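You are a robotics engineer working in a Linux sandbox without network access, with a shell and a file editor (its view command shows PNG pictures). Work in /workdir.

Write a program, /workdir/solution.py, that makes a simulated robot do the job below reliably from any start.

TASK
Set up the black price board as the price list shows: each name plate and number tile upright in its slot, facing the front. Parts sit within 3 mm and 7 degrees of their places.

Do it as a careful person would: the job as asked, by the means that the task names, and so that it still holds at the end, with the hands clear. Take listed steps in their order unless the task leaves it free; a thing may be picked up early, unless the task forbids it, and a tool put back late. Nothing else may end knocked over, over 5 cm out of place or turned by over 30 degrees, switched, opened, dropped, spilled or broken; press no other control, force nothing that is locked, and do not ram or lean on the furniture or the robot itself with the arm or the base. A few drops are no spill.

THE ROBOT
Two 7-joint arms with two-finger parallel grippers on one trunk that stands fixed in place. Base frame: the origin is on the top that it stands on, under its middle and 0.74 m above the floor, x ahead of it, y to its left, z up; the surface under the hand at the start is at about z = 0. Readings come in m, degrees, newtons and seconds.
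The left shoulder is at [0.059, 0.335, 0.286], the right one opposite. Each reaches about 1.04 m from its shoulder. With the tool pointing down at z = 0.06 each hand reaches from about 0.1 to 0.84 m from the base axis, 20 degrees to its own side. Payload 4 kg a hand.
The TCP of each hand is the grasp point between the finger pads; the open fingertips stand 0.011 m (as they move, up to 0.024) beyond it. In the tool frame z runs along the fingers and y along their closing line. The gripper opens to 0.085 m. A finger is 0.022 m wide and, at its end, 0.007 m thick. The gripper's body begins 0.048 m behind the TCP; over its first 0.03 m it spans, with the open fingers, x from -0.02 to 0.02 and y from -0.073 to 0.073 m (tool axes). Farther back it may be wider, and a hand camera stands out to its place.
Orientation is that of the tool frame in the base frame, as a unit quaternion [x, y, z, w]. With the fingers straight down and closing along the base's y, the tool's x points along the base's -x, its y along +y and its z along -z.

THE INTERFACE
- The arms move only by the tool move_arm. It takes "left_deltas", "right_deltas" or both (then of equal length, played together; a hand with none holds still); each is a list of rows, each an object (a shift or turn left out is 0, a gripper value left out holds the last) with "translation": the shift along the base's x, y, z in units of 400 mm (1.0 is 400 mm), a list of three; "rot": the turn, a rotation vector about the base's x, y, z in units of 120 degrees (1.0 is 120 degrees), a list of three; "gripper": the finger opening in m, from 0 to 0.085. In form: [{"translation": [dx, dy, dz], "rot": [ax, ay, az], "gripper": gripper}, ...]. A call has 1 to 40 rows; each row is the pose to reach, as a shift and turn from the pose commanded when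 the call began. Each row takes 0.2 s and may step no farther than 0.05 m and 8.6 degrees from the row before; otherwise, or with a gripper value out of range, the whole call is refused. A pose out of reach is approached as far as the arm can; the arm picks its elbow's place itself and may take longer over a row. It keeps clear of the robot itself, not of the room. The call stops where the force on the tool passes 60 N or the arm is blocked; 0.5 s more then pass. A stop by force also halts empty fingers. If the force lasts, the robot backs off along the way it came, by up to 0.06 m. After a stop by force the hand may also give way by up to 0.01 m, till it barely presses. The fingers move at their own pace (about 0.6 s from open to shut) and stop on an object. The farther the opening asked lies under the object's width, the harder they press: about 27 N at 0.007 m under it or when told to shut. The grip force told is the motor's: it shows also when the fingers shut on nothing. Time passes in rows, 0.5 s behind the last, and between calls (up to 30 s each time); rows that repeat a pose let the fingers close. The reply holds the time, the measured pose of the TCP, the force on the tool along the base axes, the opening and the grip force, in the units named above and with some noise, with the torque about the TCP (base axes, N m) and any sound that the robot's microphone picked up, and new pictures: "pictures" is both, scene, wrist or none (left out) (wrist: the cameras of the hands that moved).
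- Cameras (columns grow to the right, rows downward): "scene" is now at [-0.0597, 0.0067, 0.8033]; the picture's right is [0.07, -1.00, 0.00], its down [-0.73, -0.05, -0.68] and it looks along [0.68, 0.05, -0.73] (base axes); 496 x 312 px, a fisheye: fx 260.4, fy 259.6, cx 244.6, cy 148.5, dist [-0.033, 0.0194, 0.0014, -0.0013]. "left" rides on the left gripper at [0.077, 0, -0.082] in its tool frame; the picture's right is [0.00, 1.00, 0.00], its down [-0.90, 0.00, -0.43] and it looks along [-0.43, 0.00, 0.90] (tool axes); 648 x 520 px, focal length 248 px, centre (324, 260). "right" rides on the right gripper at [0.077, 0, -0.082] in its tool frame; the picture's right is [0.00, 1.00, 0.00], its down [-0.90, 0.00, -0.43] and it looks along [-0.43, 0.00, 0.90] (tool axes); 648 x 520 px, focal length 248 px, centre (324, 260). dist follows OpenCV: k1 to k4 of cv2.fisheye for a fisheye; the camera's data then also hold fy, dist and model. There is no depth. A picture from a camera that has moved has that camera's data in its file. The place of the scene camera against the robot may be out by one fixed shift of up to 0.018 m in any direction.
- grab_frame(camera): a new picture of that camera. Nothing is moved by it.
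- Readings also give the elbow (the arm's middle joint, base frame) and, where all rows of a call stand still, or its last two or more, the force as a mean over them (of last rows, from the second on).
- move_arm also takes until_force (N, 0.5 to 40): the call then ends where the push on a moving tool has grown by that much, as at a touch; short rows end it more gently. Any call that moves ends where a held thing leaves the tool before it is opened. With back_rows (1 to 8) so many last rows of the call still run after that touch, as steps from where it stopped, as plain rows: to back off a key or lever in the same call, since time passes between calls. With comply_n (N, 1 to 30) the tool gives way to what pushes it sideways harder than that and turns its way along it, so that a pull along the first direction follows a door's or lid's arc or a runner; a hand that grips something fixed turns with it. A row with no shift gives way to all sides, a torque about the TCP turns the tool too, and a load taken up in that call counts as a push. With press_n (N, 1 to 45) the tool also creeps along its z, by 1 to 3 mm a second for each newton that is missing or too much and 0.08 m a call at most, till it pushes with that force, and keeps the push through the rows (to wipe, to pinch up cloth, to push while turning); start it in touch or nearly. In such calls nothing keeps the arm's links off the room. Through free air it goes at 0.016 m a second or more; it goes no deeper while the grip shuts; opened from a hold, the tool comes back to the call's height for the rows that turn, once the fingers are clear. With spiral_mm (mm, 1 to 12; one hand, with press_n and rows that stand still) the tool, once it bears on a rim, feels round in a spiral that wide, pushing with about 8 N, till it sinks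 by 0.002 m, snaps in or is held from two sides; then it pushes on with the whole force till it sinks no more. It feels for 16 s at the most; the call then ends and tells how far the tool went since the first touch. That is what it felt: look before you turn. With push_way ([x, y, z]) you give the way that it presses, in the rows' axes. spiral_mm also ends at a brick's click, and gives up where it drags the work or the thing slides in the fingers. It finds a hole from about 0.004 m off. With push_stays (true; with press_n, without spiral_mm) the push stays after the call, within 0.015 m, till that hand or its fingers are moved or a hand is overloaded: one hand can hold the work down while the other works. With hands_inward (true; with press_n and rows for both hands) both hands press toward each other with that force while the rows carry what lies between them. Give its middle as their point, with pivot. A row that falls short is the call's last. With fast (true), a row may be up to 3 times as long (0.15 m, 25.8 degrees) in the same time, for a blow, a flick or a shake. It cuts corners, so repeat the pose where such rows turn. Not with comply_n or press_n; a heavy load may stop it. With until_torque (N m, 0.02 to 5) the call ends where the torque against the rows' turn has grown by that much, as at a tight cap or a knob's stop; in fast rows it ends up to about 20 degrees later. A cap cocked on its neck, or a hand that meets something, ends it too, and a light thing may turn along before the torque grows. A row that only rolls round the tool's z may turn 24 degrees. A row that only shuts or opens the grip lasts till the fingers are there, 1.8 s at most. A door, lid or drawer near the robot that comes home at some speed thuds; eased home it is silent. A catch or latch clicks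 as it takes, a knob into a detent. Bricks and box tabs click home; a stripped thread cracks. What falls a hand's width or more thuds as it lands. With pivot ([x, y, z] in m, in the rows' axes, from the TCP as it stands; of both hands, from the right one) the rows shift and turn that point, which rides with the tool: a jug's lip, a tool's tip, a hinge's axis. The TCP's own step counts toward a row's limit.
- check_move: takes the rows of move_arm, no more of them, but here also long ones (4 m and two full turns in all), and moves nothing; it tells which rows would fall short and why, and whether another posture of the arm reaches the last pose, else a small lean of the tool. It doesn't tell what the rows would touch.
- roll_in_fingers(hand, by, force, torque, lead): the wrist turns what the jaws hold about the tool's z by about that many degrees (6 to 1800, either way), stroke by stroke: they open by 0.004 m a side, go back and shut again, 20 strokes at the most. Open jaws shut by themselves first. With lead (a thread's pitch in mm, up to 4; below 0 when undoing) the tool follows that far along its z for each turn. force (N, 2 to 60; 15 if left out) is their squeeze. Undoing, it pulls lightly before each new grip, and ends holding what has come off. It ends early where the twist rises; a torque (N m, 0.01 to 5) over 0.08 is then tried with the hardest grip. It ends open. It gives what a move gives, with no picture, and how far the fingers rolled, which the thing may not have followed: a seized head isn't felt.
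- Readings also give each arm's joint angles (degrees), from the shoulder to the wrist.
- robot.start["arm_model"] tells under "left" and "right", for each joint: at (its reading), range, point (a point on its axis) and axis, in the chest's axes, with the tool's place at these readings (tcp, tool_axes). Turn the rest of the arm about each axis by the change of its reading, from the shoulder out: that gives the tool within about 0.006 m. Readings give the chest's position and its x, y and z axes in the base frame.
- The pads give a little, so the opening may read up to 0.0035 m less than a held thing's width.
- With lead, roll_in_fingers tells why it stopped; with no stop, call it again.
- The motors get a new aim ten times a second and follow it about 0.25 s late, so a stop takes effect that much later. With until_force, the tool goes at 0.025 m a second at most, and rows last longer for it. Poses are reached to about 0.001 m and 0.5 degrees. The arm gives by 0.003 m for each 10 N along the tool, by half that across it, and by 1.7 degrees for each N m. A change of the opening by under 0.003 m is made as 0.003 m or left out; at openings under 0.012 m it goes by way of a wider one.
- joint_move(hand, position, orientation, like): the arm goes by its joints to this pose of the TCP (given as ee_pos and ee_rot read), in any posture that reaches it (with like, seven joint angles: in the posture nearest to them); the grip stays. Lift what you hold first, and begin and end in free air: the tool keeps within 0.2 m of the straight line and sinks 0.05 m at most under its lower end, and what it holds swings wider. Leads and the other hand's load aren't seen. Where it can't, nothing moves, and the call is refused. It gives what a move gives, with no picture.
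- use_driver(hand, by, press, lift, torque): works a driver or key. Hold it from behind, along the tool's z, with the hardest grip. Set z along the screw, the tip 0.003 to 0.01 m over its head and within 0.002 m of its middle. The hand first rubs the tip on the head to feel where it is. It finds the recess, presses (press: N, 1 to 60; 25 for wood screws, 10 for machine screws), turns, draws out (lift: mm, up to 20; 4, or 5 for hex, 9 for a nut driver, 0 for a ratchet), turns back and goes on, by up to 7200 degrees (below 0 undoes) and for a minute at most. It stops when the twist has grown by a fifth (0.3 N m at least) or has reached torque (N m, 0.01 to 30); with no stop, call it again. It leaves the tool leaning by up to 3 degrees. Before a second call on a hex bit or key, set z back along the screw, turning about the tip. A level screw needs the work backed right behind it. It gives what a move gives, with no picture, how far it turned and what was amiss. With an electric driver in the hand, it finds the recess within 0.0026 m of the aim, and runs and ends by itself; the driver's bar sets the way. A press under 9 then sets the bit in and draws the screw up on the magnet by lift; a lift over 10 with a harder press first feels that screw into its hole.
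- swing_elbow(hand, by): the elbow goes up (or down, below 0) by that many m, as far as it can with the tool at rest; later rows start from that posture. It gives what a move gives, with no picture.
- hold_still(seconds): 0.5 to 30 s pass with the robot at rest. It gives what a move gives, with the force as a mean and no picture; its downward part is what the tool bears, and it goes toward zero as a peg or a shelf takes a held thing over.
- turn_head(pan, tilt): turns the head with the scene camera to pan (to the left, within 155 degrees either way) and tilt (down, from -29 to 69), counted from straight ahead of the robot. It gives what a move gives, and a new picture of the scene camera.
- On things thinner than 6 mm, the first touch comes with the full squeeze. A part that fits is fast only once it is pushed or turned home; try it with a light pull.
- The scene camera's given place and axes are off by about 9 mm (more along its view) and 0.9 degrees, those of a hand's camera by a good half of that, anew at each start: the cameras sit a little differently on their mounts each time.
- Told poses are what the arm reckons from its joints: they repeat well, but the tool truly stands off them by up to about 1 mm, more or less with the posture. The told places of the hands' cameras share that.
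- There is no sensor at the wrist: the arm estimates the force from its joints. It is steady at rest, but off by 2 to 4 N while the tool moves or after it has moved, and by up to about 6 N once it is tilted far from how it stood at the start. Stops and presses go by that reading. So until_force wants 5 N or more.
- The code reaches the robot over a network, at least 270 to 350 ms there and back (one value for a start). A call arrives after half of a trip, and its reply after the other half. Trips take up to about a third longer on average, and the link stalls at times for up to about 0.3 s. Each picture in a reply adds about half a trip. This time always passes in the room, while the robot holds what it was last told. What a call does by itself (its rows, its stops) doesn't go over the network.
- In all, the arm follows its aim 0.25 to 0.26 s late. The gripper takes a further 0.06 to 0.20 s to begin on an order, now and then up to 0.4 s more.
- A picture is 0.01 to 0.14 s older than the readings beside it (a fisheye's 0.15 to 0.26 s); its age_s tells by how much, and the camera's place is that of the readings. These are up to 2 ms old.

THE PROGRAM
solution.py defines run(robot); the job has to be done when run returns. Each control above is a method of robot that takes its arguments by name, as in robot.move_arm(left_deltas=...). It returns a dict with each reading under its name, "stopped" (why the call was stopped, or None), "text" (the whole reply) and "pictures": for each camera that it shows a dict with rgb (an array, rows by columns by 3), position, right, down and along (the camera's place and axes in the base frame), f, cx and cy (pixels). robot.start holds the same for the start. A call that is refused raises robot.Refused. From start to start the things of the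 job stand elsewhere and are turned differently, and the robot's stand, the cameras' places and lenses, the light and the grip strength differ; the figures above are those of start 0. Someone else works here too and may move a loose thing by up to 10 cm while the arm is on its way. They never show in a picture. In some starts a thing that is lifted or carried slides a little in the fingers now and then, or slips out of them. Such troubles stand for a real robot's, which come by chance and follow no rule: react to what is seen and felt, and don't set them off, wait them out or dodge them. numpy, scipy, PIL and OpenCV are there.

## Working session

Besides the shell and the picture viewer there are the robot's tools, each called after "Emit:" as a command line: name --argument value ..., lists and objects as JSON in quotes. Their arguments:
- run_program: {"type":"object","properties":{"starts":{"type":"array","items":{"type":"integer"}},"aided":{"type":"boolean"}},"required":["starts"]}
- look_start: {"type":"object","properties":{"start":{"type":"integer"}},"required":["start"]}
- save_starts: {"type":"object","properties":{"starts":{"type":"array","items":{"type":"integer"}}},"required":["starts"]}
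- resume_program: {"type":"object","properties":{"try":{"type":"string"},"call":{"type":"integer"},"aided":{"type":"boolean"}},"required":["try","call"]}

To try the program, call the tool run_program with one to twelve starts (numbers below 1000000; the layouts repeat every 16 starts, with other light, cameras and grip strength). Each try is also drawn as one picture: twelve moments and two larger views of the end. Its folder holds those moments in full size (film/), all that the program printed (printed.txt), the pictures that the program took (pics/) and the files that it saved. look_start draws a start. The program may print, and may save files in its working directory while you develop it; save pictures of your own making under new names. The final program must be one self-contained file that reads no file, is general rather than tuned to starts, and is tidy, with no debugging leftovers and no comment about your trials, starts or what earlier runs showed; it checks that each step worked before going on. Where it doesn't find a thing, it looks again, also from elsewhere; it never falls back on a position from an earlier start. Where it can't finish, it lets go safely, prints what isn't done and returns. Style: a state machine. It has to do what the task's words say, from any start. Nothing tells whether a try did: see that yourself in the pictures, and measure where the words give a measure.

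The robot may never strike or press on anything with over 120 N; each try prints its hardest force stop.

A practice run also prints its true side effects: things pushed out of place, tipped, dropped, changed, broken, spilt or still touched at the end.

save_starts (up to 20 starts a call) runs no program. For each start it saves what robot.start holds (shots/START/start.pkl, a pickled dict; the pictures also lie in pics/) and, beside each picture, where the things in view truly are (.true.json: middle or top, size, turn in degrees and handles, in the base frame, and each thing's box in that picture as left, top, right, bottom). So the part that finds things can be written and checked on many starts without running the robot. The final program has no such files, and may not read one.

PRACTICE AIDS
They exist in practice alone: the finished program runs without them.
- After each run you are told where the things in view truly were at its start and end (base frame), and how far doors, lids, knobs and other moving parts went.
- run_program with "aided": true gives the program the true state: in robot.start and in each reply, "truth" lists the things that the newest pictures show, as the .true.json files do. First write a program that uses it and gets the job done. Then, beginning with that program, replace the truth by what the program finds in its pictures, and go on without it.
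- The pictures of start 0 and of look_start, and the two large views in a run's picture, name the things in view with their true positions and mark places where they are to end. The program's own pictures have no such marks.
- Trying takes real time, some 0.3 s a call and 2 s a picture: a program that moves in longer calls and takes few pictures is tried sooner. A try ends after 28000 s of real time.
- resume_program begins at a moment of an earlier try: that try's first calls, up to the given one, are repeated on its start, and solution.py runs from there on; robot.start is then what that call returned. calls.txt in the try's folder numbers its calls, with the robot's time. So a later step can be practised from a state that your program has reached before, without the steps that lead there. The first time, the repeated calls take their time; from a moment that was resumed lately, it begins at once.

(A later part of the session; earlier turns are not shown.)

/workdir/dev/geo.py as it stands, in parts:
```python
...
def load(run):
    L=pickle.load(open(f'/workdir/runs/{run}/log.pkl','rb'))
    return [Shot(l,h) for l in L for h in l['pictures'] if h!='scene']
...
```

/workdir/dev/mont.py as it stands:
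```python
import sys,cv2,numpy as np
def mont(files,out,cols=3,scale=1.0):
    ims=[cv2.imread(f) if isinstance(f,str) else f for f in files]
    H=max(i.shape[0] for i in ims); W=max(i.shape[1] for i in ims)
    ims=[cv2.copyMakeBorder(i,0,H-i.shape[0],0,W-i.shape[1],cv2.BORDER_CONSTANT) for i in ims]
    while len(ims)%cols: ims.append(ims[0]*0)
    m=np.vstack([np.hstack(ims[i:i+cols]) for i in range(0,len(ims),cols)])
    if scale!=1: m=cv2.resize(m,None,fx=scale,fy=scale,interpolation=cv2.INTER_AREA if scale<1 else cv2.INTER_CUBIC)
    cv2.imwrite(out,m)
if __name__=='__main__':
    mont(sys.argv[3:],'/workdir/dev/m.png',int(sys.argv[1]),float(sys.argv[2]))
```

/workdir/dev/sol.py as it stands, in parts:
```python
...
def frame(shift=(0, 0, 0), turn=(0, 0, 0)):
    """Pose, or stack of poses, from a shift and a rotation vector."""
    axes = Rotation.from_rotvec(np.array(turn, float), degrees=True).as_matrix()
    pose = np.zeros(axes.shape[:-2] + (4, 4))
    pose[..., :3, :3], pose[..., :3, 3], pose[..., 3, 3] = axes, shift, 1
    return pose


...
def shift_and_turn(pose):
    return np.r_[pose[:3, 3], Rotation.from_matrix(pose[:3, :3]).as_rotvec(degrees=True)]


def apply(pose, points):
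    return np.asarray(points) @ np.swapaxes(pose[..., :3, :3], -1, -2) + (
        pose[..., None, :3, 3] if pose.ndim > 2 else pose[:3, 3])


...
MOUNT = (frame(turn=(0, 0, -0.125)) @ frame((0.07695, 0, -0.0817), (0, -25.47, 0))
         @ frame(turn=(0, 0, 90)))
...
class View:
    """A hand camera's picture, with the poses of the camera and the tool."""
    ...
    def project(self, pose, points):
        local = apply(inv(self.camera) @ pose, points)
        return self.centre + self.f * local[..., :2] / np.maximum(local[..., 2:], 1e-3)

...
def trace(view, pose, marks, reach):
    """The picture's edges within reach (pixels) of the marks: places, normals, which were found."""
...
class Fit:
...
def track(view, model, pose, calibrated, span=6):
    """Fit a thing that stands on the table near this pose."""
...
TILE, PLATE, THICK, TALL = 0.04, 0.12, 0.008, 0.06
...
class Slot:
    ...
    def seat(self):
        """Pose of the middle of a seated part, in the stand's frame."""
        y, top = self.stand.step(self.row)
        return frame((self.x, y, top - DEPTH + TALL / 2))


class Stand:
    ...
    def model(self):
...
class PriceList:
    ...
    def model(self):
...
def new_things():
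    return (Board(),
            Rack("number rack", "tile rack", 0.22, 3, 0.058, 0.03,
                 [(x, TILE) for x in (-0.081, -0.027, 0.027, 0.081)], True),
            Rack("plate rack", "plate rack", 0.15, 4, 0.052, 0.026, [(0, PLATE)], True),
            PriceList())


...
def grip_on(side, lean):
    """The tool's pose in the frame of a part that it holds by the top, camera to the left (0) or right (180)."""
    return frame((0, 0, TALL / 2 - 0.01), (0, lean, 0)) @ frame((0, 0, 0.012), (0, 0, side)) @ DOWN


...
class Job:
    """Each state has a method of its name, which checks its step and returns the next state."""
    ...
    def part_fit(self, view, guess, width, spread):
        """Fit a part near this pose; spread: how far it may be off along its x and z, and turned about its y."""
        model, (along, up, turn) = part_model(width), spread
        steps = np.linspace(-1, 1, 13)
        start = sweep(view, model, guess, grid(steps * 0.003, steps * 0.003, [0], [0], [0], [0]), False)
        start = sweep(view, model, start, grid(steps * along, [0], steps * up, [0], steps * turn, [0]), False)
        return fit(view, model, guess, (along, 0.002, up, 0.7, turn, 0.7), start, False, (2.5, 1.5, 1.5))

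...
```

```bash
cd /workdir/runs/006_start0 && grep -v '^  #\|^      err' debug.txt | cut -c1-200 | head -120
```

```text
SURVEY cpu=0 
   sight price board True q0=0.97 qmax=0.97 n=8 [341.33 -72.06 -93.27] 
   sight number rack True q0=0.94 qmax=0.94 n=8 [267.02 275.49 -58.08] 
   sight plate rack False q0=0.22 qmax=0.27 n=8  
   sight price list False q0=0.60 qmax=0.63 n=8  
   sight plate rack True q0=0.95 qmax=0.95 n=8 [ 392.01 -385.12  -90.  ] 
   sight price list False q0=0.28 qmax=0.33 n=8  
   sight price list False   
   sight price list True q0=0.86 qmax=0.86 n=8 [593.24 -48.03 -90.09] 
CALIBRATE cpu=5 
   sight price board True q0=0.95 qmax=0.95 n=1 [347.84 -75.9  -93.38] [ 4.85  1.1  -8.47  0.1  -0.68 -0.38]
   sight price board True q0=0.96 qmax=0.96 n=1 [347.66 -73.34 -93.29] [  2.31   0.78 -10.45   0.3   -0.53  -0.29]
   sight price board True q0=0.97 qmax=0.97 n=1 [350.75 -74.14 -93.06] [ 2.94  3.9  -9.19  0.72  0.06 -0.06]
   sight price board True q0=0.97 qmax=0.97 n=1 [347.45 -69.54 -93.28] [ -1.48   0.37 -10.88   0.12   0.58  -0.28]
   mount [-0.57  3.12 -9.69 -0.68  0.23 -0.2 ] resid [0.45 0.18 0.25 0.05 0.42 0.17 0.   0.  ]
   sight price board True q0=0.97 qmax=0.97 n=1 [345.34 -73.02 -92.83] [ 2.1  -1.55 -1.74 -0.24 -0.23  0.17]
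   sight price board True q0=0.87 qmax=0.87 n=1 [346.85 -73.11 -92.77] [ 2.12 -0.04 -0.4   0.18 -0.05  0.23]
   sight price board True q0=0.94 qmax=0.94 n=1 [347.44 -71.36 -92.86] [ 0.34  0.45 -1.54  0.08 -0.    0.14]
   sight price board True q0=0.87 qmax=0.87 n=1 [346.57 -70.81 -92.91] [-0.17 -0.44 -1.04  0.15  0.27  0.09]
   sight price board True q0=0.92 qmax=0.92 n=1 [345.36 -69.96 -92.88] [-0.96 -1.69 -1.46 -0.25  0.22  0.12]
   mount [-0.15  0.6  -1.31 -0.22 -0.17 -0.05] resid [0.27 0.12 0.55 0.19 0.4  0.07 0.29 0.14 0.   0.  ]
READ cpu=7 
   sight price list True q0=0.85 qmax=0.85 n=1 [595.56 -48.18 -90.8 ] [-0.79 -1.46  0.96  0.37 -0.03  0.2 ]
   sight plate rack True q0=0.95 qmax=0.95 n=1 [ 394.11 -387.42  -90.14] [ 0.42 -0.89 -0.41  0.11 -0.05 -0.14]
   chosen [2 3 0] [1. 1. 1.] 
   runner [0.77 0.91 0.78]
   sight number rack True q0=0.41 qmax=0.96 n=9 [270.   276.45 -57.71] [-0.92 -0.61  0.26 -0.01  0.14  0.29]
   chosen [ 7  4  0 10  3  6  9  5 11] [0.95 0.97 0.98 0.98 0.93 0.96 0.99 0.98 0.98] 
   runner [0.96 0.71 0.84 0.8  0.67 0.96 0.33 0.41 0.82]
CHOOSE cpu=8 
APPROACH cpu=8 (2, 0, '->', 0, -0.098)
   grip right [ 0.  0. 32.  0. -0.  0.]
   sight plate rack True q0=0.89 qmax=0.89 n=1 [ 394.43 -387.3   -90.1 ] [ 0.3  -0.57  0.36 -0.01  0.17 -0.1 ]
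PICK cpu=8 
   sight plate rack True q0=0.93 qmax=0.93 n=1 [ 394.13 -387.9   -90.13] [ 0.9  -0.87  0.13  0.04 -0.04 -0.13]
CARRY cpu=8 
   sight price board True q0=0.79 qmax=0.79 n=9 [346.06 -71.22 -92.94] [ 0.27 -0.93  0.09 -0.18  0.03  0.06]
AIM cpu=9 
   sight price board True q0=0.81 qmax=0.81 n=1 [346.34 -70.76 -92.87] [-0.2  -0.68  0.27 -0.03  0.06  0.13]
   part q=0.84 72 77 [-0.84 -0.07 -0.28 -0.13  0.1   0.07]
INSERT cpu=9 
RELEASE cpu=9 
   sight price board True q0=0.84 qmax=0.84 n=1 [345.9  -70.69 -92.93] [-0.25 -1.12  0.62 -0.1   0.04  0.07]
   part q=0.91 77 78 [ 1.02 -0.63 -1.44 -0.34 -0.53  0.18]
CHOOSE cpu=9 
APPROACH cpu=9 (3, 0, '->', 1, -0.098)
   grip right [ 0.  0. 32.  0. -0.  0.]
   sight plate rack True q0=0.89 qmax=0.89 n=1 [ 394.28 -387.58  -90.26] [ 0.58 -0.72  0.12 -0.07  0.03 -0.26]
PICK cpu=9 
   sight plate rack True q0=0.84 qmax=0.84 n=1 [ 394.06 -387.82  -90.23] [ 0.82 -0.94  0.48 -0.07 -0.01 -0.23]
CARRY cpu=9 
   sight price board True q0=0.76 qmax=0.76 n=9 [346.02 -70.94 -92.94] [-0.01 -0.98 -0.47 -0.28  0.02  0.06]
AIM cpu=10 
   sight price board True q0=0.80 qmax=0.80 n=9 [346.28 -71.1  -92.95] [ 0.14 -0.71  0.46  0.05  0.04  0.05]
   part q=0.84 72 77 [-0.17 -0.04 -1.07 -0.09 -0.05  0.06]
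INSERT cpu=10 
RELEASE cpu=10 
   sight price board True q0=0.83 qmax=0.83 n=1 [346.04 -71.14 -92.95] [ 0.19 -0.95  0.1  -0.14  0.08  0.05]
   part q=0.91 79 79 [ 0.68 -0.77  0.3  -0.38  0.2   0.23]
CHOOSE cpu=10 
APPROACH cpu=10 (0, 0, '->', 2, -0.098)
   grip right [  3.31   0.    31.54  25.05   0.   178.25]
   sight plate rack True q0=0.87 qmax=0.87 n=1 [ 393.8  -387.27  -90.06] [ 0.27 -1.2  -0.35  0.03 -0.03 -0.06]
PICK cpu=10 
   sight plate rack False q0=0.59 qmax=0.59 n=9  
TROUBLE PICK Trouble('the plate rack was not where it had been')
APPROACH cpu=11 (0, 0, '->', 2, -0.098)
   grip right [  3.31   0.    31.54  25.05   0.   178.25]
   sight plate rack True q0=0.79 qmax=0.79 n=9 [ 393.65 -387.41  -90.12] [ 0.41 -1.35 -0.2  -0.04 -0.13 -0.12]
PICK cpu=11 
   sight plate rack True q0=0.67 qmax=0.67 n=9 [ 393.74 -387.45  -90.1 ] [ 0.45 -1.26 -0.11 -0.02 -0.13 -0.1 ]
CARRY cpu=11 
   sight price board True q0=0.79 qmax=0.79 n=9 [345.46 -71.26 -92.88] [ 0.34 -1.52 -0.02 -0.24  0.03  0.12]
AIM cpu=12 
   sight price board True q0=0.74 qmax=0.74 n=9 [345.62 -71.36 -92.9 ] [ 0.43 -1.36 -0.2  -0.33 -0.06  0.1 ]
   part q=0.76 67 77 [-1.95 -0.07 -1.84 -0.01  0.61  0.18]
INSERT cpu=12 
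RELEASE cpu=12 
   sight price board True q0=0.87 qmax=0.87 n=1 [345.71 -71.34 -92.88] [ 0.41 -1.28  0.05 -0.14 -0.09  0.12]
   part q=0.62 67 77 [ 1.86 -0.57  1.4  -0.33 -0.74  0.1 ]
CHOOSE cpu=13 
APPROACH cpu=13 (1, 0.081, '->', 0, 0.018)
   grip left [  1.67   0.    31.88  12.56   0.   179.56]
   sight number rack True q0=0.94 qmax=0.94 n=1 [270.51 275.38 -57.79] [ 0.26 -0.74 -0.08 -0.07 -0.01  0.21]
PICK cpu=13 
   sight number rack True q0=0.86 qmax=0.86 n=1 [270.64 275.54 -57.8 ] [ 0.2  -0.55 -0.16 -0.    0.15  0.2 ]
CARRY cpu=13 
   sight price board True q0=0.95 qmax=0.95 n=1 [346.36 -71.56 -92.96] [ 0.6  -0.61 -0.2  -0.1   0.03  0.04]
AIM cpu=13 
   sight price board True q0=0.84 qmax=0.84 n=1 [346.63 -71.28 -92.99] [ 0.3  -0.36  0.06 -0.03 -0.07  0.01]
   part q=0.84 45 45 [-2.28 -0.04 -0.07  0.03  0.31  0.04]
INSERT cpu=13 
RELEASE cpu=13 
   sight price board True q0=0.90 qmax=0.90 n=1 [346.28 -71.31 -92.98] [ 0.35 -0.71  0.06 -0.05 -0.03  0.02]
   part q=0.83 59 63 [ 1.16 -0.43  1.65 -1.41  0.41 -0.2 ]
CHOOSE cpu=13 
APPROACH cpu=13 (1, -0.081, '->', 0, 0.078)
   grip right [  1.67   0.    31.88  12.56   0.   179.56]
   sight number rack True q0=0.95 qmax=0.95 n=1 [269.71 275.95 -57.76] [-0.64 -1.12  0.42  0.03  0.09  0.24]
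PICK cpu=13 
   sight number rack True q0=0.83 qmax=0.83 n=1 [269.66 275.77 -57.74] [-0.51 -1.26  0.4   0.01  0.13  0.26]
CARRY cpu=14 
   sight price board True q0=0.92 qmax=0.92 n=1 [345.61 -71.15 -92.85] [ 0.22 -1.38  0.   -0.12 -0.06  0.15]
AIM cpu=14 
   sight price board True q0=0.82 qmax=0.82 n=1 [346.06 -70.97 -92.94] [ 0.02 -0.94  0.34  0.06 -0.07  0.06]
   part q=0.68 42 45 [-2.44 -0.03 -2.35  0.04  0.55  0.06]
INSERT cpu=14 
TROUBLE INSERT Trouble("the part met the slot's rim")
CARRY cpu=14 
   sight price board True q0=0.91 qmax=0.91 n=1 [345.43 -71.29 -92.82] [ 0.38 -1.56  0.23 -0.07  0.    0.18]
AIM cpu=14 
   sight price board True q0=0.80 qmax=0.80 n=1 [345.75 -71.08 -92.89] [ 0.14 -1.24  0.46  0.   -0.06  0.11]
   part q=0.74 43 45 [-0.04  0.01 -0.04 -0.07 -0.17 -0.04]
INSERT cpu=14 
TROUBLE INSERT Trouble("the part met the slot's rim")
CARRY cpu=14 
   sight price board True q0=0.91 qmax=0.91 n=1 [345.4  -71.05 -92.83] [ 0.14 -1.59  0.34 -0.09 -0.01  0.17]
AIM cpu=14 
   sight price board True q0=0.81 qmax=0.81 n=1 [345.61 -71.07 -92.84] [ 0.15 -1.38  0.36  0.04 -0.02  0.16]
   part q=0.74 43 45 [-0.02 -0.01 -0.01 -0.01 -0.06  0.01]
```

View /workdir/runs/006_start0/film.png

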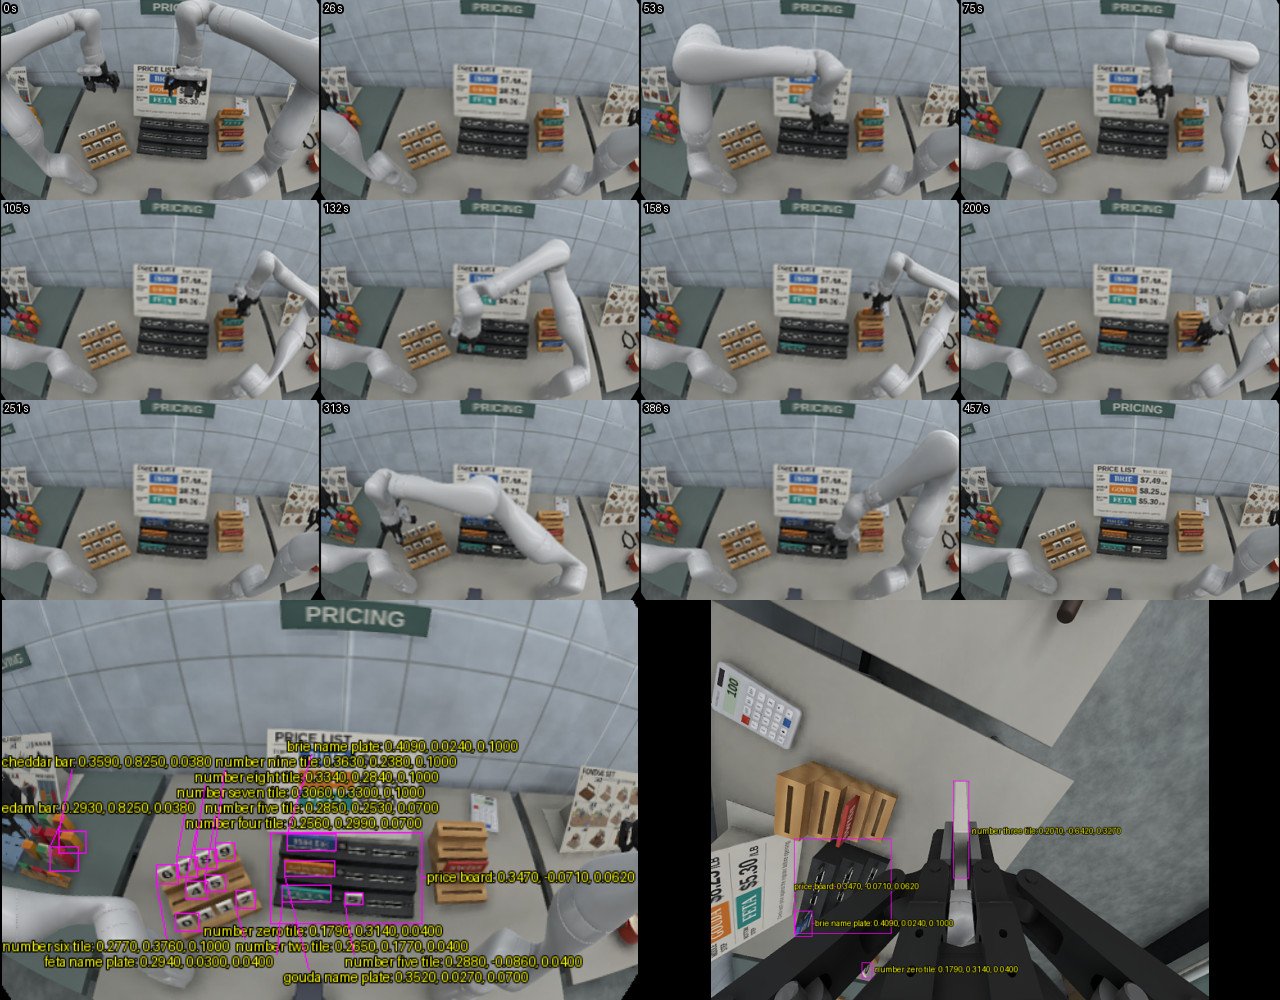

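```bash
cd /workdir/runs/006_start0 && awk '/APPROACH.*\(1, -0.081/{p=1} p{print}' debug.txt | cut -c1-190 | head -60; ls pics | grep png | tr '\n' ' '
```

```text
APPROACH cpu=13 (1, -0.081, '->', 0, 0.078)
  #179 t=301.1 move left 20 [0.2032, 0.6056, 0.3516] w 0.0242 F [1.0, -1.8, 0.6] j [ 54 -43  63  99  37 101 -47]  
  #180 t=302.1 move left 1 [0.2003, 0.6396, 0.3604] w 0.0242 F [1.9, -1.2, -0.3] j [ 54 -41  68  94  39 101 -48]  
  #181 check ['right'] right hand would fall short: row 6, 7, 8, 9, 10, 11, 12 (row 6: joint 7 at its end (1 is at the shoulder); short by 0.067 m and 108.0 degrees; another posture of the a
  #182 check ['right'] every row is in reach
   grip right [  1.67   0.    31.88  12.56   0.   179.56]
  #183 t=310.6 move right 20 [0.2236, 0.1457, 0.2235] w 0.0242 F [0.9, -1.1, -0.5] j [  44   33  -39   86   18   64 -144]  
  #184 t=312.5 move right 5 [0.2274, 0.3428, 0.1906] w 0.0242 F [1.6, -3.0, 0.1] j [  64   60  -34   36   23   82 -141]  
  #185 pic right
   sight number rack True q0=0.95 qmax=0.95 n=1 [269.71 275.95 -57.76] [-0.64 -1.12  0.42  0.03  0.09  0.24]
PICK cpu=13 
  #186 t=317.1 move right 12 [0.2282, 0.3429, 0.1328] w 0.0242 F [-0.2, -1.3, 0.3] j [  63   61  -32   44   24   74 -142]  
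      err [ 0.3  -0.68 -0.43  0.13 -0.14 -0.21]
  #187 pic right
   sight number rack True q0=0.83 qmax=0.83 n=1 [269.66 275.77 -57.74] [-0.51 -1.26  0.4   0.01  0.13  0.26]
  #188 t=319.8 move right 7 [0.227, 0.3428, 0.1025] w 0.0242 F [2.6, -0.7, 1.5] j [  63   63  -32   47   24   70 -142]  
      err [-0.36  0.28  0.01  0.16 -0.09 -0.2 ]
  #189 t=320.8 move right 1 [0.2269, 0.3428, 0.1022] w 0.0242 F [3.0, -1.8, 1.7] j [  63   63  -31   46   24   70 -142]  
      err [-0.37  0.36  0.31 -0.08  0.43 -0.23]
  #190 t=321.9 move right 1 [0.2279, 0.3428, 0.1021] w 0.0242 F [1.4, -0.4, 1.0] j [  63   63  -31   47   24   69 -143]  
      err [ 0.17 -0.48  0.34  0.2  -0.09  0.32]
  #191 t=322.9 move right 1 [0.2271, 0.3425, 0.1028] w 0.0242 F [-0.5, -1.0, 0.3] j [  63   63  -32   46   23   70 -142]  
      err [-0.1   0.35 -0.33 -0.22 -0.38  0.34]
  #192 t=324.0 move right 1 [0.2277, 0.3424, 0.1029] w 0.0242 F [0.2, -1.1, 0.3] j [  63   63  -31   46   24   71 -142]  
      err [ 0.29 -0.1  -0.49 -0.08  0.43 -0.23]
  #193 t=325.6 move right 3 [0.2277, 0.3425, 0.1028] w 0.0082 F [0.5, -0.8, 0.6] j [  63   63  -31   46   24   71 -142]  
  #194 t=327.2 move right 4 [0.2271, 0.3428, 0.1209] w 0.0082 F [1.3, -0.7, -0.3] j [  63   62  -33   44   24   73 -142]  
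CARRY cpu=14 
  #195 t=329.4 move right 6 [0.2269, 0.3423, 0.2301] w 0.0082 F [1.7, -2.0, 1.0] j [  66   59  -32   29   22   90 -139]  
  #196 t=333.0 move right 13 [0.2845, -0.1477, 0.2299] w 0.0082 F [0.1, -0.5, -1.3] j [   2    0  -30  122   -8   53 -120]  
  #197 pic right
   sight price board True q0=0.92 qmax=0.92 n=1 [345.61 -71.15 -92.85] [ 0.22 -1.38  0.   -0.12 -0.06  0.15]
AIM cpu=14 
  #198 t=334.6 move right 1 [0.2684, -0.1474, 0.2294] w 0.0082 F [0.6, -1.7, -2.2] j [   2   -1  -30  124   -9   53 -120]  
  #199 t=339.4 move right 20 [0.2682, -0.1465, 0.1324] w 0.0082 F [0.3, -1.7, -0.3] j [   7   13  -32  135    1   29 -130]  
  #200 t=341.6 move right 7 [0.2682, -0.1466, 0.098] w 0.0082 F [1.1, -1.8, 0.9] j [  12   18  -26  138    6   20 -136]  
      err [-0.33 -0.23  0.18  0.26 -0.18  0.21]
  #201 pic right
   sight price board True q0=0.82 qmax=0.82 n=1 [346.06 -70.97 -92.94] [ 0.02 -0.94  0.34  0.06 -0.07  0.06]
   part q=0.68 42 45 [-2.44 -0.03 -2.35  0.04  0.55  0.06]
INSERT cpu=14 
  #202 t=343.8 move right 4 [0.2836, -0.1506, 0.0969] w 0.0082 F [-0.2, 0.5, 1.2] j [  13   20  -24  136    7   21 -135]  
      err [ 1.    0.25 -0.39  0.2   0.33 -0.  ]
  #203 t=344.8 move right 1 [0.2835, -0.1494, 0.0927] w 0.0082 F [1.4, -0.9, 0.9] j [  12   21  -25  136    7   20 -134]  
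      err [-0.16  0.42 -0.04 -0.29 -0.15  0.11]
  #204 t=345.9 move right 1 [0.2846, -0.1491, 0.0927] w 0.0082 F [-1.5, 0.0, -0.7] j [  14   20  -24  136    8   20 -136]  
      err [-0.51 -0.66  0.01  0.37  0.32  0.15]
  #205 t=346.9 move right 1 [0.2835, -0.1492, 0.0925] w 0.0082 F [-0.3, -0.6, 0.0] j [  12   21  -25  136    7   20 -134]  
      err [-0.33  0.43  0.19 -0.4  -0.07 -0.37]
  #206 t=347.9 move right 1 [0.284, -0.1503, 0.0924] w 0.0082 F [0.3, -0.5, -2.1] j [  12   20  -24  137    7   20 -134]  
      err [ 0.74 -0.13  0.15  0.19 -0.16 -0.  ]
  #207 t=349.6 move right 8 [0.284, -0.1499, 0.0863] w 0.0082 F [0.8, 1.1, 2.6] j [  14   21  -23  137    8   18 -135] stopped in row 5 (right hand): the force on the tool changed by as much
      err [ -1.33  -0.09 -12.59   0.19  -0.16  -0.  ]
TROUBLE INSERT Trouble("the part met the slot's rim")
CARRY cpu=14 
  #208 t=352.8 move right 8 [0.284, -0.1497, 0.229] w 0.0082 F [2.2, -2.1, 1.9] j [   3    1  -29  122   -7   53 -121]  
  #209 t=353.8 move right 1 [0.2842, -0.1497, 0.2302] w 0.0082 F [2.3, -1.8, 1.6] j [   3    0  -29  122   -7   53 -121]  
  #210 pic right
   sight price board True q0=0.91 qmax=0.91 n=1 [345.43 -71.29 -92.82] [ 0.38 -1.56  0.23 -0.07  0.    0.18]
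AIM cpu=14 
000_left.png 000_right.png 000_scene.png 013_left.png 018_right.png 026_left.png 029_left.png 033_left.png 037_left.png 043_right.png 046_right.png 050_right.png 054_right.png 057_right.png 062_right.png 066_right.png 072_right.png 076_right.png 078_right.png 090_right.png 096_right.png 106_right.png 110_right.png 112_right.png 124_right.png 128_right.png 139_right.png 143_right.png 146_right.png 151_right.png 154_right.png 165_right.png 168_right.png 178_right.png 184_left.png 186_left.png 197_left.png 202_left.png 211_left.png 220_right.png 222_right.png 233_right.png 237_right.png 247_right.png 251_right.png 261_right.png 265_right.png 275_right.png 279_right.png 289_right.png 293_right.png 303_right.png 307_right.png 
```

```bash
cd /workdir/dev && cat > rp.py <<'E'
import json,glob,re,sys
from sol import *
from mont import mont
np.set_printoptions(precision=2,suppress=True,linewidth=200)
def mm(p): s=shift_and_turn(p); return np.r_[s[:3]*1000,s[3:]]
def un(six): six=np.array(six,float); return frame(six[:3]/1000,six[3:])
def pic(run,name):
    d=json.load(open(f'/workdir/runs/{run}/pics/{name}.json')); d['rgb']=cv2.imread(f'/workdir/runs/{run}/pics/{name}.png')[...,::-1]; return d
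def draw(v,f,z=2):
    im=cv2.resize(v.rgb[...,::-1].astype(np.uint8),None,fx=z,fy=z,interpolation=cv2.INTER_CUBIC)
    for ff in (f if isinstance(f,list) else [f]):
      if len(ff.marks):
        for u,m in zip(v.project(ff.pose,ff.marks[:,:3]),ff.matched): cv2.circle(im,tuple(((u*z+(z-1)/2)*16).astype(int).clip(-9999,99999).tolist()),20,(0,255,0) if m else (0,0,255),-1,cv2.LINE_AA,4)
    return im
E
cat > t1.py <<'E'
from rp import *
E={'left':un([-0.57,3.12,-9.69,-0.68,0.23,-0.2]),'right':un([-0.15,0.6,-1.31,-0.22,-0.17,-0.05])}
ims=[]
for n,g,w in(('202_left',grip_on(180,8),TILE),('237_right',grip_on(180,8),TILE),('251_right',grip_on(180,8),TILE),('168_right',grip_on(180,16),PLATE)):
    v=View(pic('006_start0',n),E[n[4:]]); guess=v.tool@inv(g)
    f=Job.part_fit(None,v,guess,w,(.004,.003,3)); print(n,f.quality,mm(inv(guess)@f.pose))
    f0=Fit(guess,f.marks,f.matched*False)
    ims+= [draw(v,[f0,f],6)[6*110:6*400,6*285:6*365]]
mont(ims,'m.png',4,.8)
E
python3 t1.py; grep -n "grip" ../runs/006_start0/debug.txt
```

```text
202_left 0.8421052631578947 [-2.28 -0.05 -0.08  0.03  0.31  0.04]
237_right 0.6842105263157895 [-2.44 -0.03 -2.35  0.03  0.54  0.06]
251_right 0.7368421052631579 [-2.45 -0.03 -2.35 -0.04  0.37  0.02]
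168_right 0.7647058823529411 [-1.94 -0.08 -1.85 -0.01  0.61  0.18]
90:   grip right [ 0.  0. 32.  0. -0.  0.]
146:   grip right [ 0.  0. 32.  0. -0.  0.]
202:   grip right [  3.31   0.    31.54  25.05   0.   178.25]
216:   grip right [  3.31   0.    31.54  25.05   0.   178.25]
274:   grip left [  1.67   0.    31.88  12.56   0.   179.56]
333:   grip right [  1.67   0.    31.88  12.56   0.   179.56]
```

View /workdir/dev/m.png

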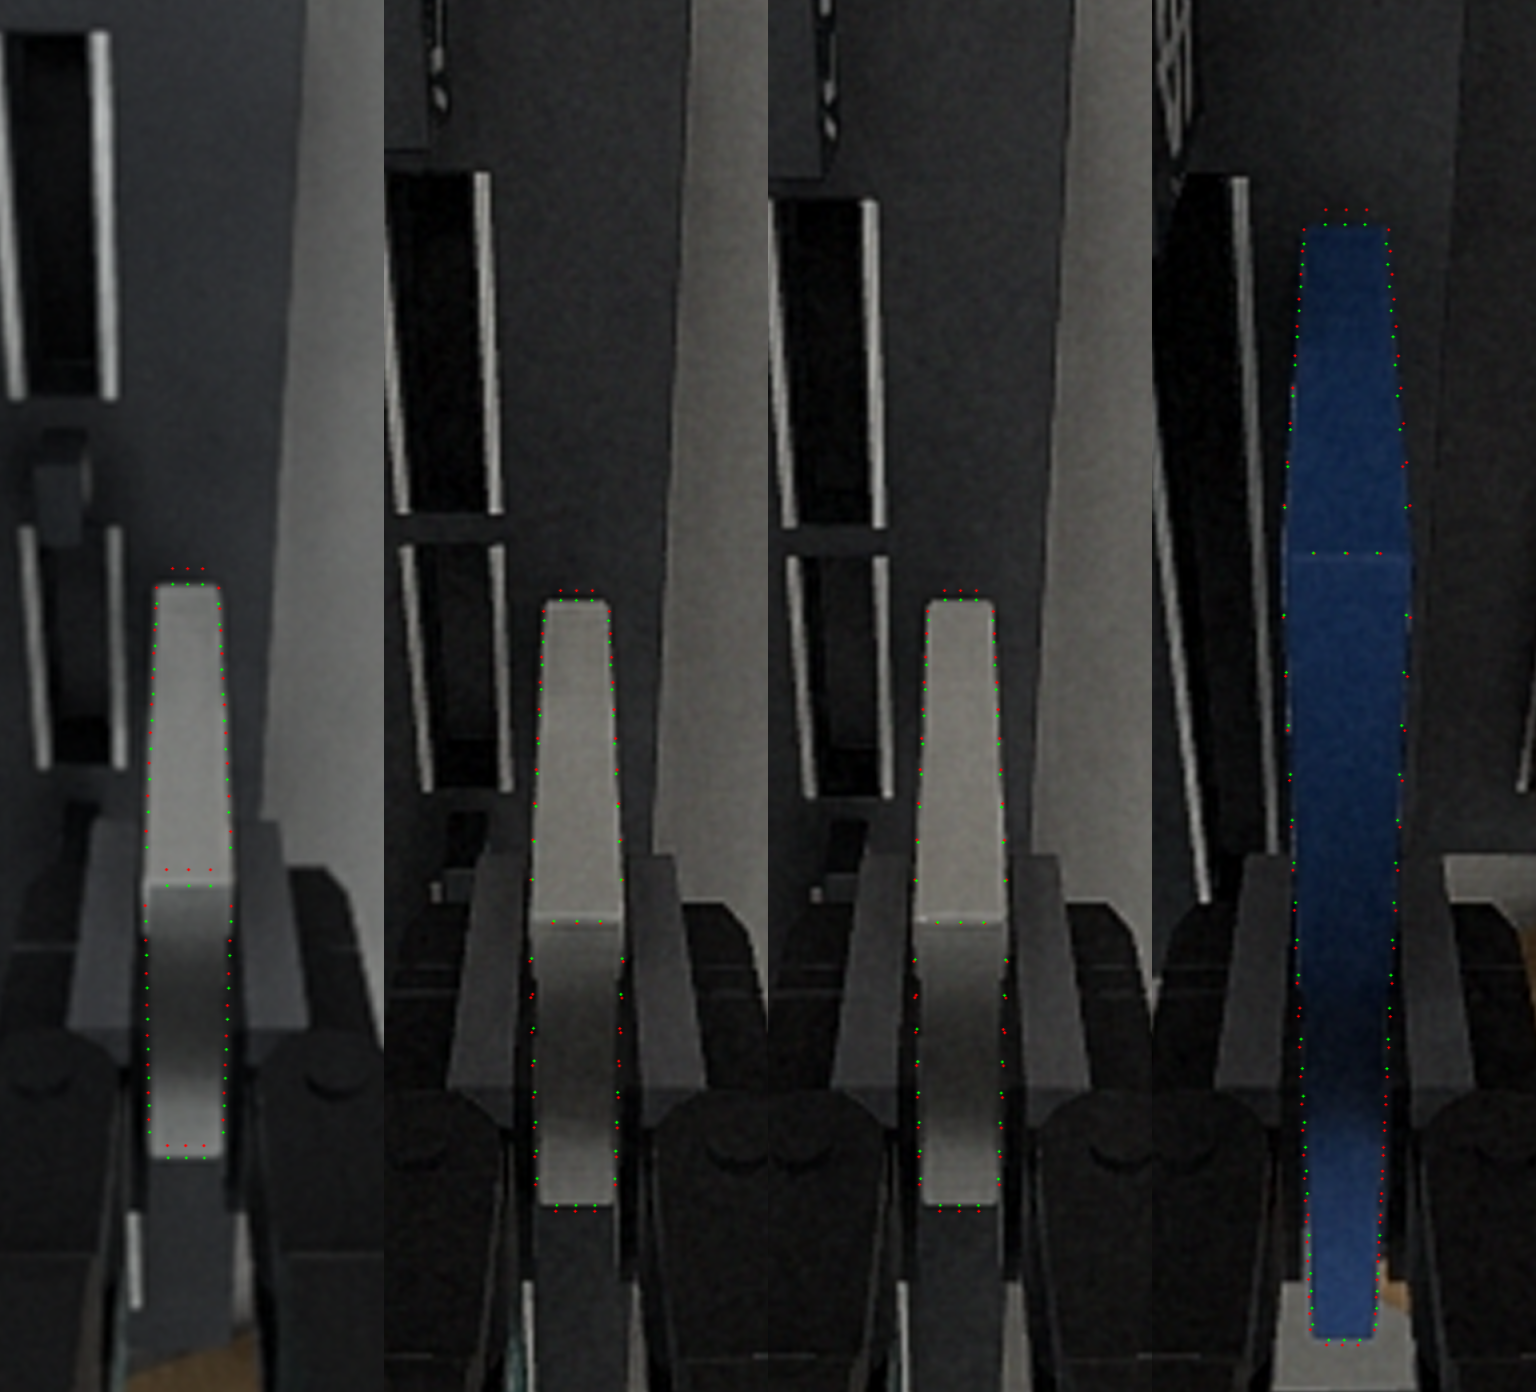

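```bash
cd /workdir/dev && cat > t2.py <<'E'
from rp import *
E={'left':un([-0.57,3.12,-9.69,-0.68,0.23,-0.2]),'right':un([-0.15,0.6,-1.31,-0.22,-0.17,-0.05])}
for n,g,w in(('202_left',grip_on(180,8),TILE),('237_right',grip_on(180,8),TILE),('168_right',grip_on(180,16),PLATE),('096_right',grip_on(0,0),PLATE),('128_right',grip_on(0,0),PLATE)):
    v=View(pic('006_start0',n),E[n[4:]]); guess=v.tool@inv(g); s=np.sign((g@MOUNT)[0,3])
    print(n)
    for nm,c in(('B',(s*w/2,0,-.03)),('A',(s*w/2,0,.03)),('F',(-s*w/2,0,.03))):
        u=v.project(guess,np.array([c]))[0]; x=int(round(u[0])); y=int(round(u[1]))
        print('  ',nm,u,'rows',y-5,v.rgb[y-5:y+6,x-2:x+3].mean((1,2)).round().astype(int))
    for nm,c in(('side',(s*w/2,0,-.02)),):
        u=v.project(guess,np.array([c])+[[0,-.004,0],[0,.004,0]]); x=int(u[:,0].min())-4; y=int(round(u[0,1]))
        print('  ',nm,u[:,0],'cols',x,v.rgb[y-1:y+2,x:x+26].mean((0,2)).round().astype(int))
E
python3 t2.py; awk '/APPROACH.*\(1, 0.081/{p=1} p{print}' ../runs/006_start0/debug.txt | cut -c1-170 | sed -n 8,56p; tail -3 ../runs/006_start0/debug.txt
```

```text
202_left
   B [323.6  227.96] rows 223 [ 39  38  38  38  36  36  34  31  55 102 114]
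   A [323.79 290.69] rows 286 [126 127 127 127 127 126 130 136 113  90  88]
   F [323.19 348.18] rows 343 [105 107 109 111 112 117 119 109  64  41  43]
   side [330.25 316.99] cols 312 [ 24  25  23  21  32  74 112 114 112 110 109 109 110 108 108 107 108 111  97  58  41  44  46  47  46  49]
237_right
   B [324.6  232.55] rows 228 [ 30  29  29  31  32  28  22  87 110 100 105]
   A [324.67 301.86] rows 297 [109 108 107 121 102  81  66  75  71  70  67]
   F [324.36 361.87] rows 357 [88 91 92 94 24 26 29 30 30 29 30]
   side [331.63 317.59] cols 313 [ 19  20  19  18  18  86 103  96  98 102 101 102 105 105 101 104 105 105 102  32  35  38  40  40  36  35]
168_right
   B [324.98 153.22] rows 148 [28 28 27 26 24 23 26 25 24 31 36]
   A [325.2  224.81] rows 220 [41 42 44 42 40 50 54 47 47 46 46]
   F [324.15 389.73] rows 385 [64 64 64 61 97 98 95 94 92 95 97]
   side [334.1  315.91] cols 311 [16 17 20 18 14 27 29 31 31 31 32 32 33 32 34 31 33 34 31 32 35 36 37 31 29 29]
096_right
   B [324.81 174.01] rows 169 [35 35 33 36 50 44 44 43 44 45 47]
   A [325.12 195.75] rows 191 [47 47 50 58 58 57 59 59 60 61 60]
   F [324.13 417.16] rows 412 [71 74 75 80 49 51 49 49 50 49 49]
   side [317.17 332.53] cols 313 [36 37 35 34 57 46 44 42 43 46 44 43 44 46 43 43 41 43 46 40 29 27 26 25 24 28]
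128_right
   B [324.81 174.01] rows 169 [34 34 32 32 31 56 51 45 47 46 48]
   A [325.12 195.75] rows 191 [50 48 46 58 65 75 72 71 72 69 68]
   F [324.13 417.16] rows 412 [91 93 97 73 42 47 49 50 50 49 49]
   side [317.17 332.53] cols 313 [36 37 37 33 44 53 49 50 49 48 48 45 47 49 50 48 48 47 46 40 22 22 21 25 26 26]
   sight number rack True q0=0.94 qmax=0.94 n=1 [270.51 275.38 -57.79] [ 0.26 -0.74 -0.08 -0.07 -0.01  0.21]
PICK cpu=13 
  #154 t=259.3 move left 12 [0.3146, 0.2062, 0.1321] w 0.0242 F [1.0, 0.1, 0.8] j [ 73  25  58 126 -21  48  56]  
      err [-0.63 -0.26 -0.19  0.03  0.29  0.21]
  #155 pic left
   sight number rack True q0=0.86 qmax=0.86 n=1 [270.64 275.54 -57.8 ] [ 0.2  -0.55 -0.16 -0.    0.15  0.2 ]
  #156 t=262.1 move left 7 [0.3145, 0.2054, 0.1017] w 0.0242 F [2.2, 0.3, 1.7] j [ 69  29  53 128 -26  43  60]  
      err [-0.24  0.26 -0.17 -0.18  0.25 -0.14]
  #157 t=263.1 move left 1 [0.3149, 0.2061, 0.1018] w 0.0242 F [1.2, 1.0, 0.1] j [ 69  29  53 128 -26  44  59]  
      err [-0.63 -0.45 -0.21  0.16 -0.07 -0.26]
  #158 t=264.2 move left 1 [0.3152, 0.2048, 0.1019] w 0.0242 F [1.7, 1.1, 0.3] j [ 69  29  53 128 -26  44  60]  
      err [ 0.6  -0.01 -0.49  0.3  -0.13  0.24]
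  #159 t=265.2 move left 1 [0.3143, 0.2058, 0.1006] w 0.0242 F [2.8, -0.2, 0.6] j [ 69  29  53 128 -26  43  60]  
      err [-0.53  0.22  0.99  0.3  -0.13  0.24]
  #160 t=266.2 move left 1 [0.3149, 0.2052, 0.1017] w 0.0242 F [0.1, -1.2, 1.5] j [ 68  29  52 128 -26  44  60]  
      err [ 0.14  0.03 -0.22 -0.55  0.06 -0.21]
  #161 t=267.9 move left 3 [0.3149, 0.2053, 0.1015] w 0.0082 F [0.2, -1.3, 1.5] j [ 68  29  52 128 -26  44  60]  
  #162 t=269.5 move left 4 [0.3147, 0.2054, 0.1201] w 0.0082 F [0.1, 0.0, -1.6] j [ 71  27  56 126 -24  47  58]  
CARRY cpu=13 
  #163 t=271.6 move left 6 [0.3153, 0.2057, 0.2298] w 0.0082 F [0.7, -0.5, -1.3] j [ 85  12  67 116  -7  66  43]  
  #164 t=274.2 move left 8 [0.2865, -0.0883, 0.2299] w 0.0082 F [1.4, -1.5, -0.8] j [ 90  36  46  80 -20  79  49]  
  #165 pic left
   sight price board True q0=0.95 qmax=0.95 n=1 [346.36 -71.56 -92.96] [ 0.6  -0.61 -0.2  -0.1   0.03  0.04]
AIM cpu=13 
  #166 t=275.8 move left 1 [0.2716, -0.0874, 0.2297] w 0.0082 F [3.4, -0.6, -0.2] j [ 92  36  47  82 -20  80  48]  
  #167 t=280.6 move left 20 [0.2716, -0.0877, 0.1325] w 0.0082 F [0.9, 0.1, 0.0] j [ 91  42  44  90 -25  66  51]  
  #168 t=282.9 move left 7 [0.2714, -0.0867, 0.0969] w 0.0082 F [3.0, -0.6, 0.1] j [ 90  45  42  93 -27  61  52]  
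      err [-0.6   0.24  1.    0.21  0.07 -0.05]
  #169 pic left
   sight price board True q0=0.84 qmax=0.84 n=1 [346.63 -71.28 -92.99] [ 0.3  -0.36  0.06 -0.03 -0.07  0.01]
   part q=0.84 45 45 [-2.28 -0.04 -0.07  0.03  0.31  0.04]
INSERT cpu=13 
  #170 t=285.0 move left 4 [0.2881, -0.0905, 0.0944] w 0.0082 F [-0.7, 0.5, -0.3] j [ 88  46  41  90 -27  62  53]  
      err [ 0.53 -0.45 -0.38  0.17 -0.33 -0.12]
  #171 t=286.1 move left 1 [0.2872, -0.0891, 0.0898] w 0.0082 F [2.3, -2.0, 0.3] j [ 87  46  40  91 -27  60  54]  
      err [-0.73  0.52  0.4  -0.39  0.1  -0.17]
  #172 t=287.1 move left 1 [0.2884, -0.0906, 0.0901] w 0.0082 F [2.2, -0.2, -0.6] j [ 88  46  41  91 -27  60  54]  
      err [ 0.65 -0.76 -0.09  0.29  0.07  0.36]
  #173 t=288.1 move left 1 [0.2872, -0.0894, 0.091] w 0.0082 F [1.7, -0.8, -0.2] j [ 87  46  40  91 -27  60  53]  
      err [-0.59  0.51 -0.83 -0.23  0.25 -0.18]
  #174 t=289.2 move left 1 [0.2875, -0.0908, 0.09] w 0.0082 F [1.5, -0.1, -0.2] j [ 87  46  40  90 -27  61  53]  
      err [ 0.91  0.13 -0.03 -0.32 -0.31 -0.17]
  #175 t=291.6 move left 8 [0.2881, -0.0887, 0.0713] w 0.0082 F [1.6, 1.0, 2.3] j [ 88  48  41  92 -28  59  54]  
      err [-1.26 -0.37 -0.04  0.18 -0.49  0.2 ]
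RELEASE cpu=13 
  #176 t=293.2 move left 3 [0.2878, -0.0895, 0.0712] w 0.0242 F [2.0, -1.2, 0.4] j [ 88  48  41  92 -29  58  55]  
  #177 t=295.2 move left 6 [0.2884, -0.0891, 0.1897] w 0.0242 F [2.2, -1.2, 0.7] j [ 90  38  45  85 -21  73  50]  
  #178 pic left
   sight price board True q0=0.90 qmax=0.90 n=1 [346.28 -71.31 -92.98] [ 0.35 -0.71  0.06 -0.05 -0.03  0.02]
TROUBLE INSERT Trouble("the part met the slot's rim")
  #273 t=452.8 move right 6 [0.2834, -0.1499, 0.191] w 0.0082 F [1.2, -0.8, -1.3] j [   1    5  -33  127   -5   44 -123]  
  #274 t=456.6 move right 14 [0.2001, -0.64, 0.3596] w 0.0082 F [2.1, -1.5, -0.3] j [-36   4  33  94  -2  84   4]  
```

```bash
cd /workdir/dev && cat > t3.py <<'E'
from rp import *
E={'left':un([-0.57,3.12,-9.69,-0.68,0.23,-0.2]),'right':un([-0.15,0.6,-1.31,-0.22,-0.17,-0.05])}
board,nr,pr,lst=new_things(); P=frame((.2705,.2758,0),(0,0,-57.8)); ims=[]
for n in('184_left','186_left','220_right','222_right'):
    if n=='220_right': nr.slots[7].filled=False
    v=View(pic('006_start0',n),E[n[4:]]); f=track(v,nr.model(),P,True); cam=apply(inv(f.pose),v.camera[:3,3]); print(n,round(f.quality,2),cam)
    pl,no,fo=trace(v,f.pose,f.marks,3); px=v.project(f.pose,f.marks[:,:3]); r=((pl-px)*no).sum(1)
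    for s in nr.slots:
        if not s.filled: continue
        out=[]
        for ax,h in((0,.02),(1,.004)):
          for sg in(-1,1):
            c=s.seat[:3,3]+(0,0,.03); m=(np.abs(f.marks[:,2]-c[2])<1e-6)&(np.abs(f.marks[:,ax]-c[ax]-sg*h)<1e-6)&(np.abs(f.marks[:,1-ax]-c[1-ax])<.021)&fo
            d=np.zeros(3); d[ax]=1e-3
            k=((v.project(f.pose,f.marks[m,:3]+d)-px[m])*no[m]).sum(1)
            out.append(np.median(r[m]/k) if m.sum() else np.nan)
        if np.isfinite(out).all(): print('  ',s.row,s.x,'x-,x+,y-,y+ (mm)',np.array(out),' len %.2f thick %.2f'%(40+out[1]-out[0],8+out[3]-out[2]))
    ims.append(draw(v,f,3)[:1000,500:1500])
mont(ims[1::2],'m.png',2,1)
E
python3 t3.py
```

```text
184_left 0.94 [0.17 0.   0.27]
   0 0.081 x-,x+,y-,y+ (mm) [-0.07 -0.06 -0.11 -0.05]  len 40.02 thick 8.06
   1 0.081 x-,x+,y-,y+ (mm) [0.08 0.11 0.   0.1 ]  len 40.03 thick 8.10
   2 0.081 x-,x+,y-,y+ (mm) [-0.02 -0.04  0.05 -0.07]  len 39.98 thick 7.88
186_left 0.86 [0.17 0.   0.21]
   0 0.081 x-,x+,y-,y+ (mm) [-0.23  0.06  0.02 -0.1 ]  len 40.29 thick 7.88
220_right 0.95 [ 0.01 -0.    0.26]
   0 -0.081 x-,x+,y-,y+ (mm) [ 0.14 -0.06  0.01 -0.16]  len 39.80 thick 7.83
   0 -0.027 x-,x+,y-,y+ (mm) [ 0.15 -0.16  0.02 -0.22]  len 39.69 thick 7.76
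   0 0.027 x-,x+,y-,y+ (mm) [ 0.12 -0.09  0.06 -0.26]  len 39.79 thick 7.68
   1 -0.027 x-,x+,y-,y+ (mm) [-0.    0.1   0.01  0.01]  len 40.11 thick 8.00
   2 -0.081 x-,x+,y-,y+ (mm) [-0.06 -0.11  0.09 -0.12]  len 39.95 thick 7.79
   2 -0.027 x-,x+,y-,y+ (mm) [ 0.14 -0.01  0.04 -0.11]  len 39.85 thick 7.85
222_right 0.83 [ 0.01 -0.    0.2 ]
   0 -0.081 x-,x+,y-,y+ (mm) [-0.02 -0.22  0.03 -0.26]  len 39.81 thick 7.71
   0 -0.027 x-,x+,y-,y+ (mm) [ 0.06 -0.3   0.04 -0.26]  len 39.65 thick 7.70
   1 -0.027 x-,x+,y-,y+ (mm) [ 0.04 -0.31 -0.02 -0.03]  len 39.65 thick 7.99
   2 -0.027 x-,x+,y-,y+ (mm) [-0.01 -0.34  0.02 -0.12]  len 39.67 thick 7.85
```

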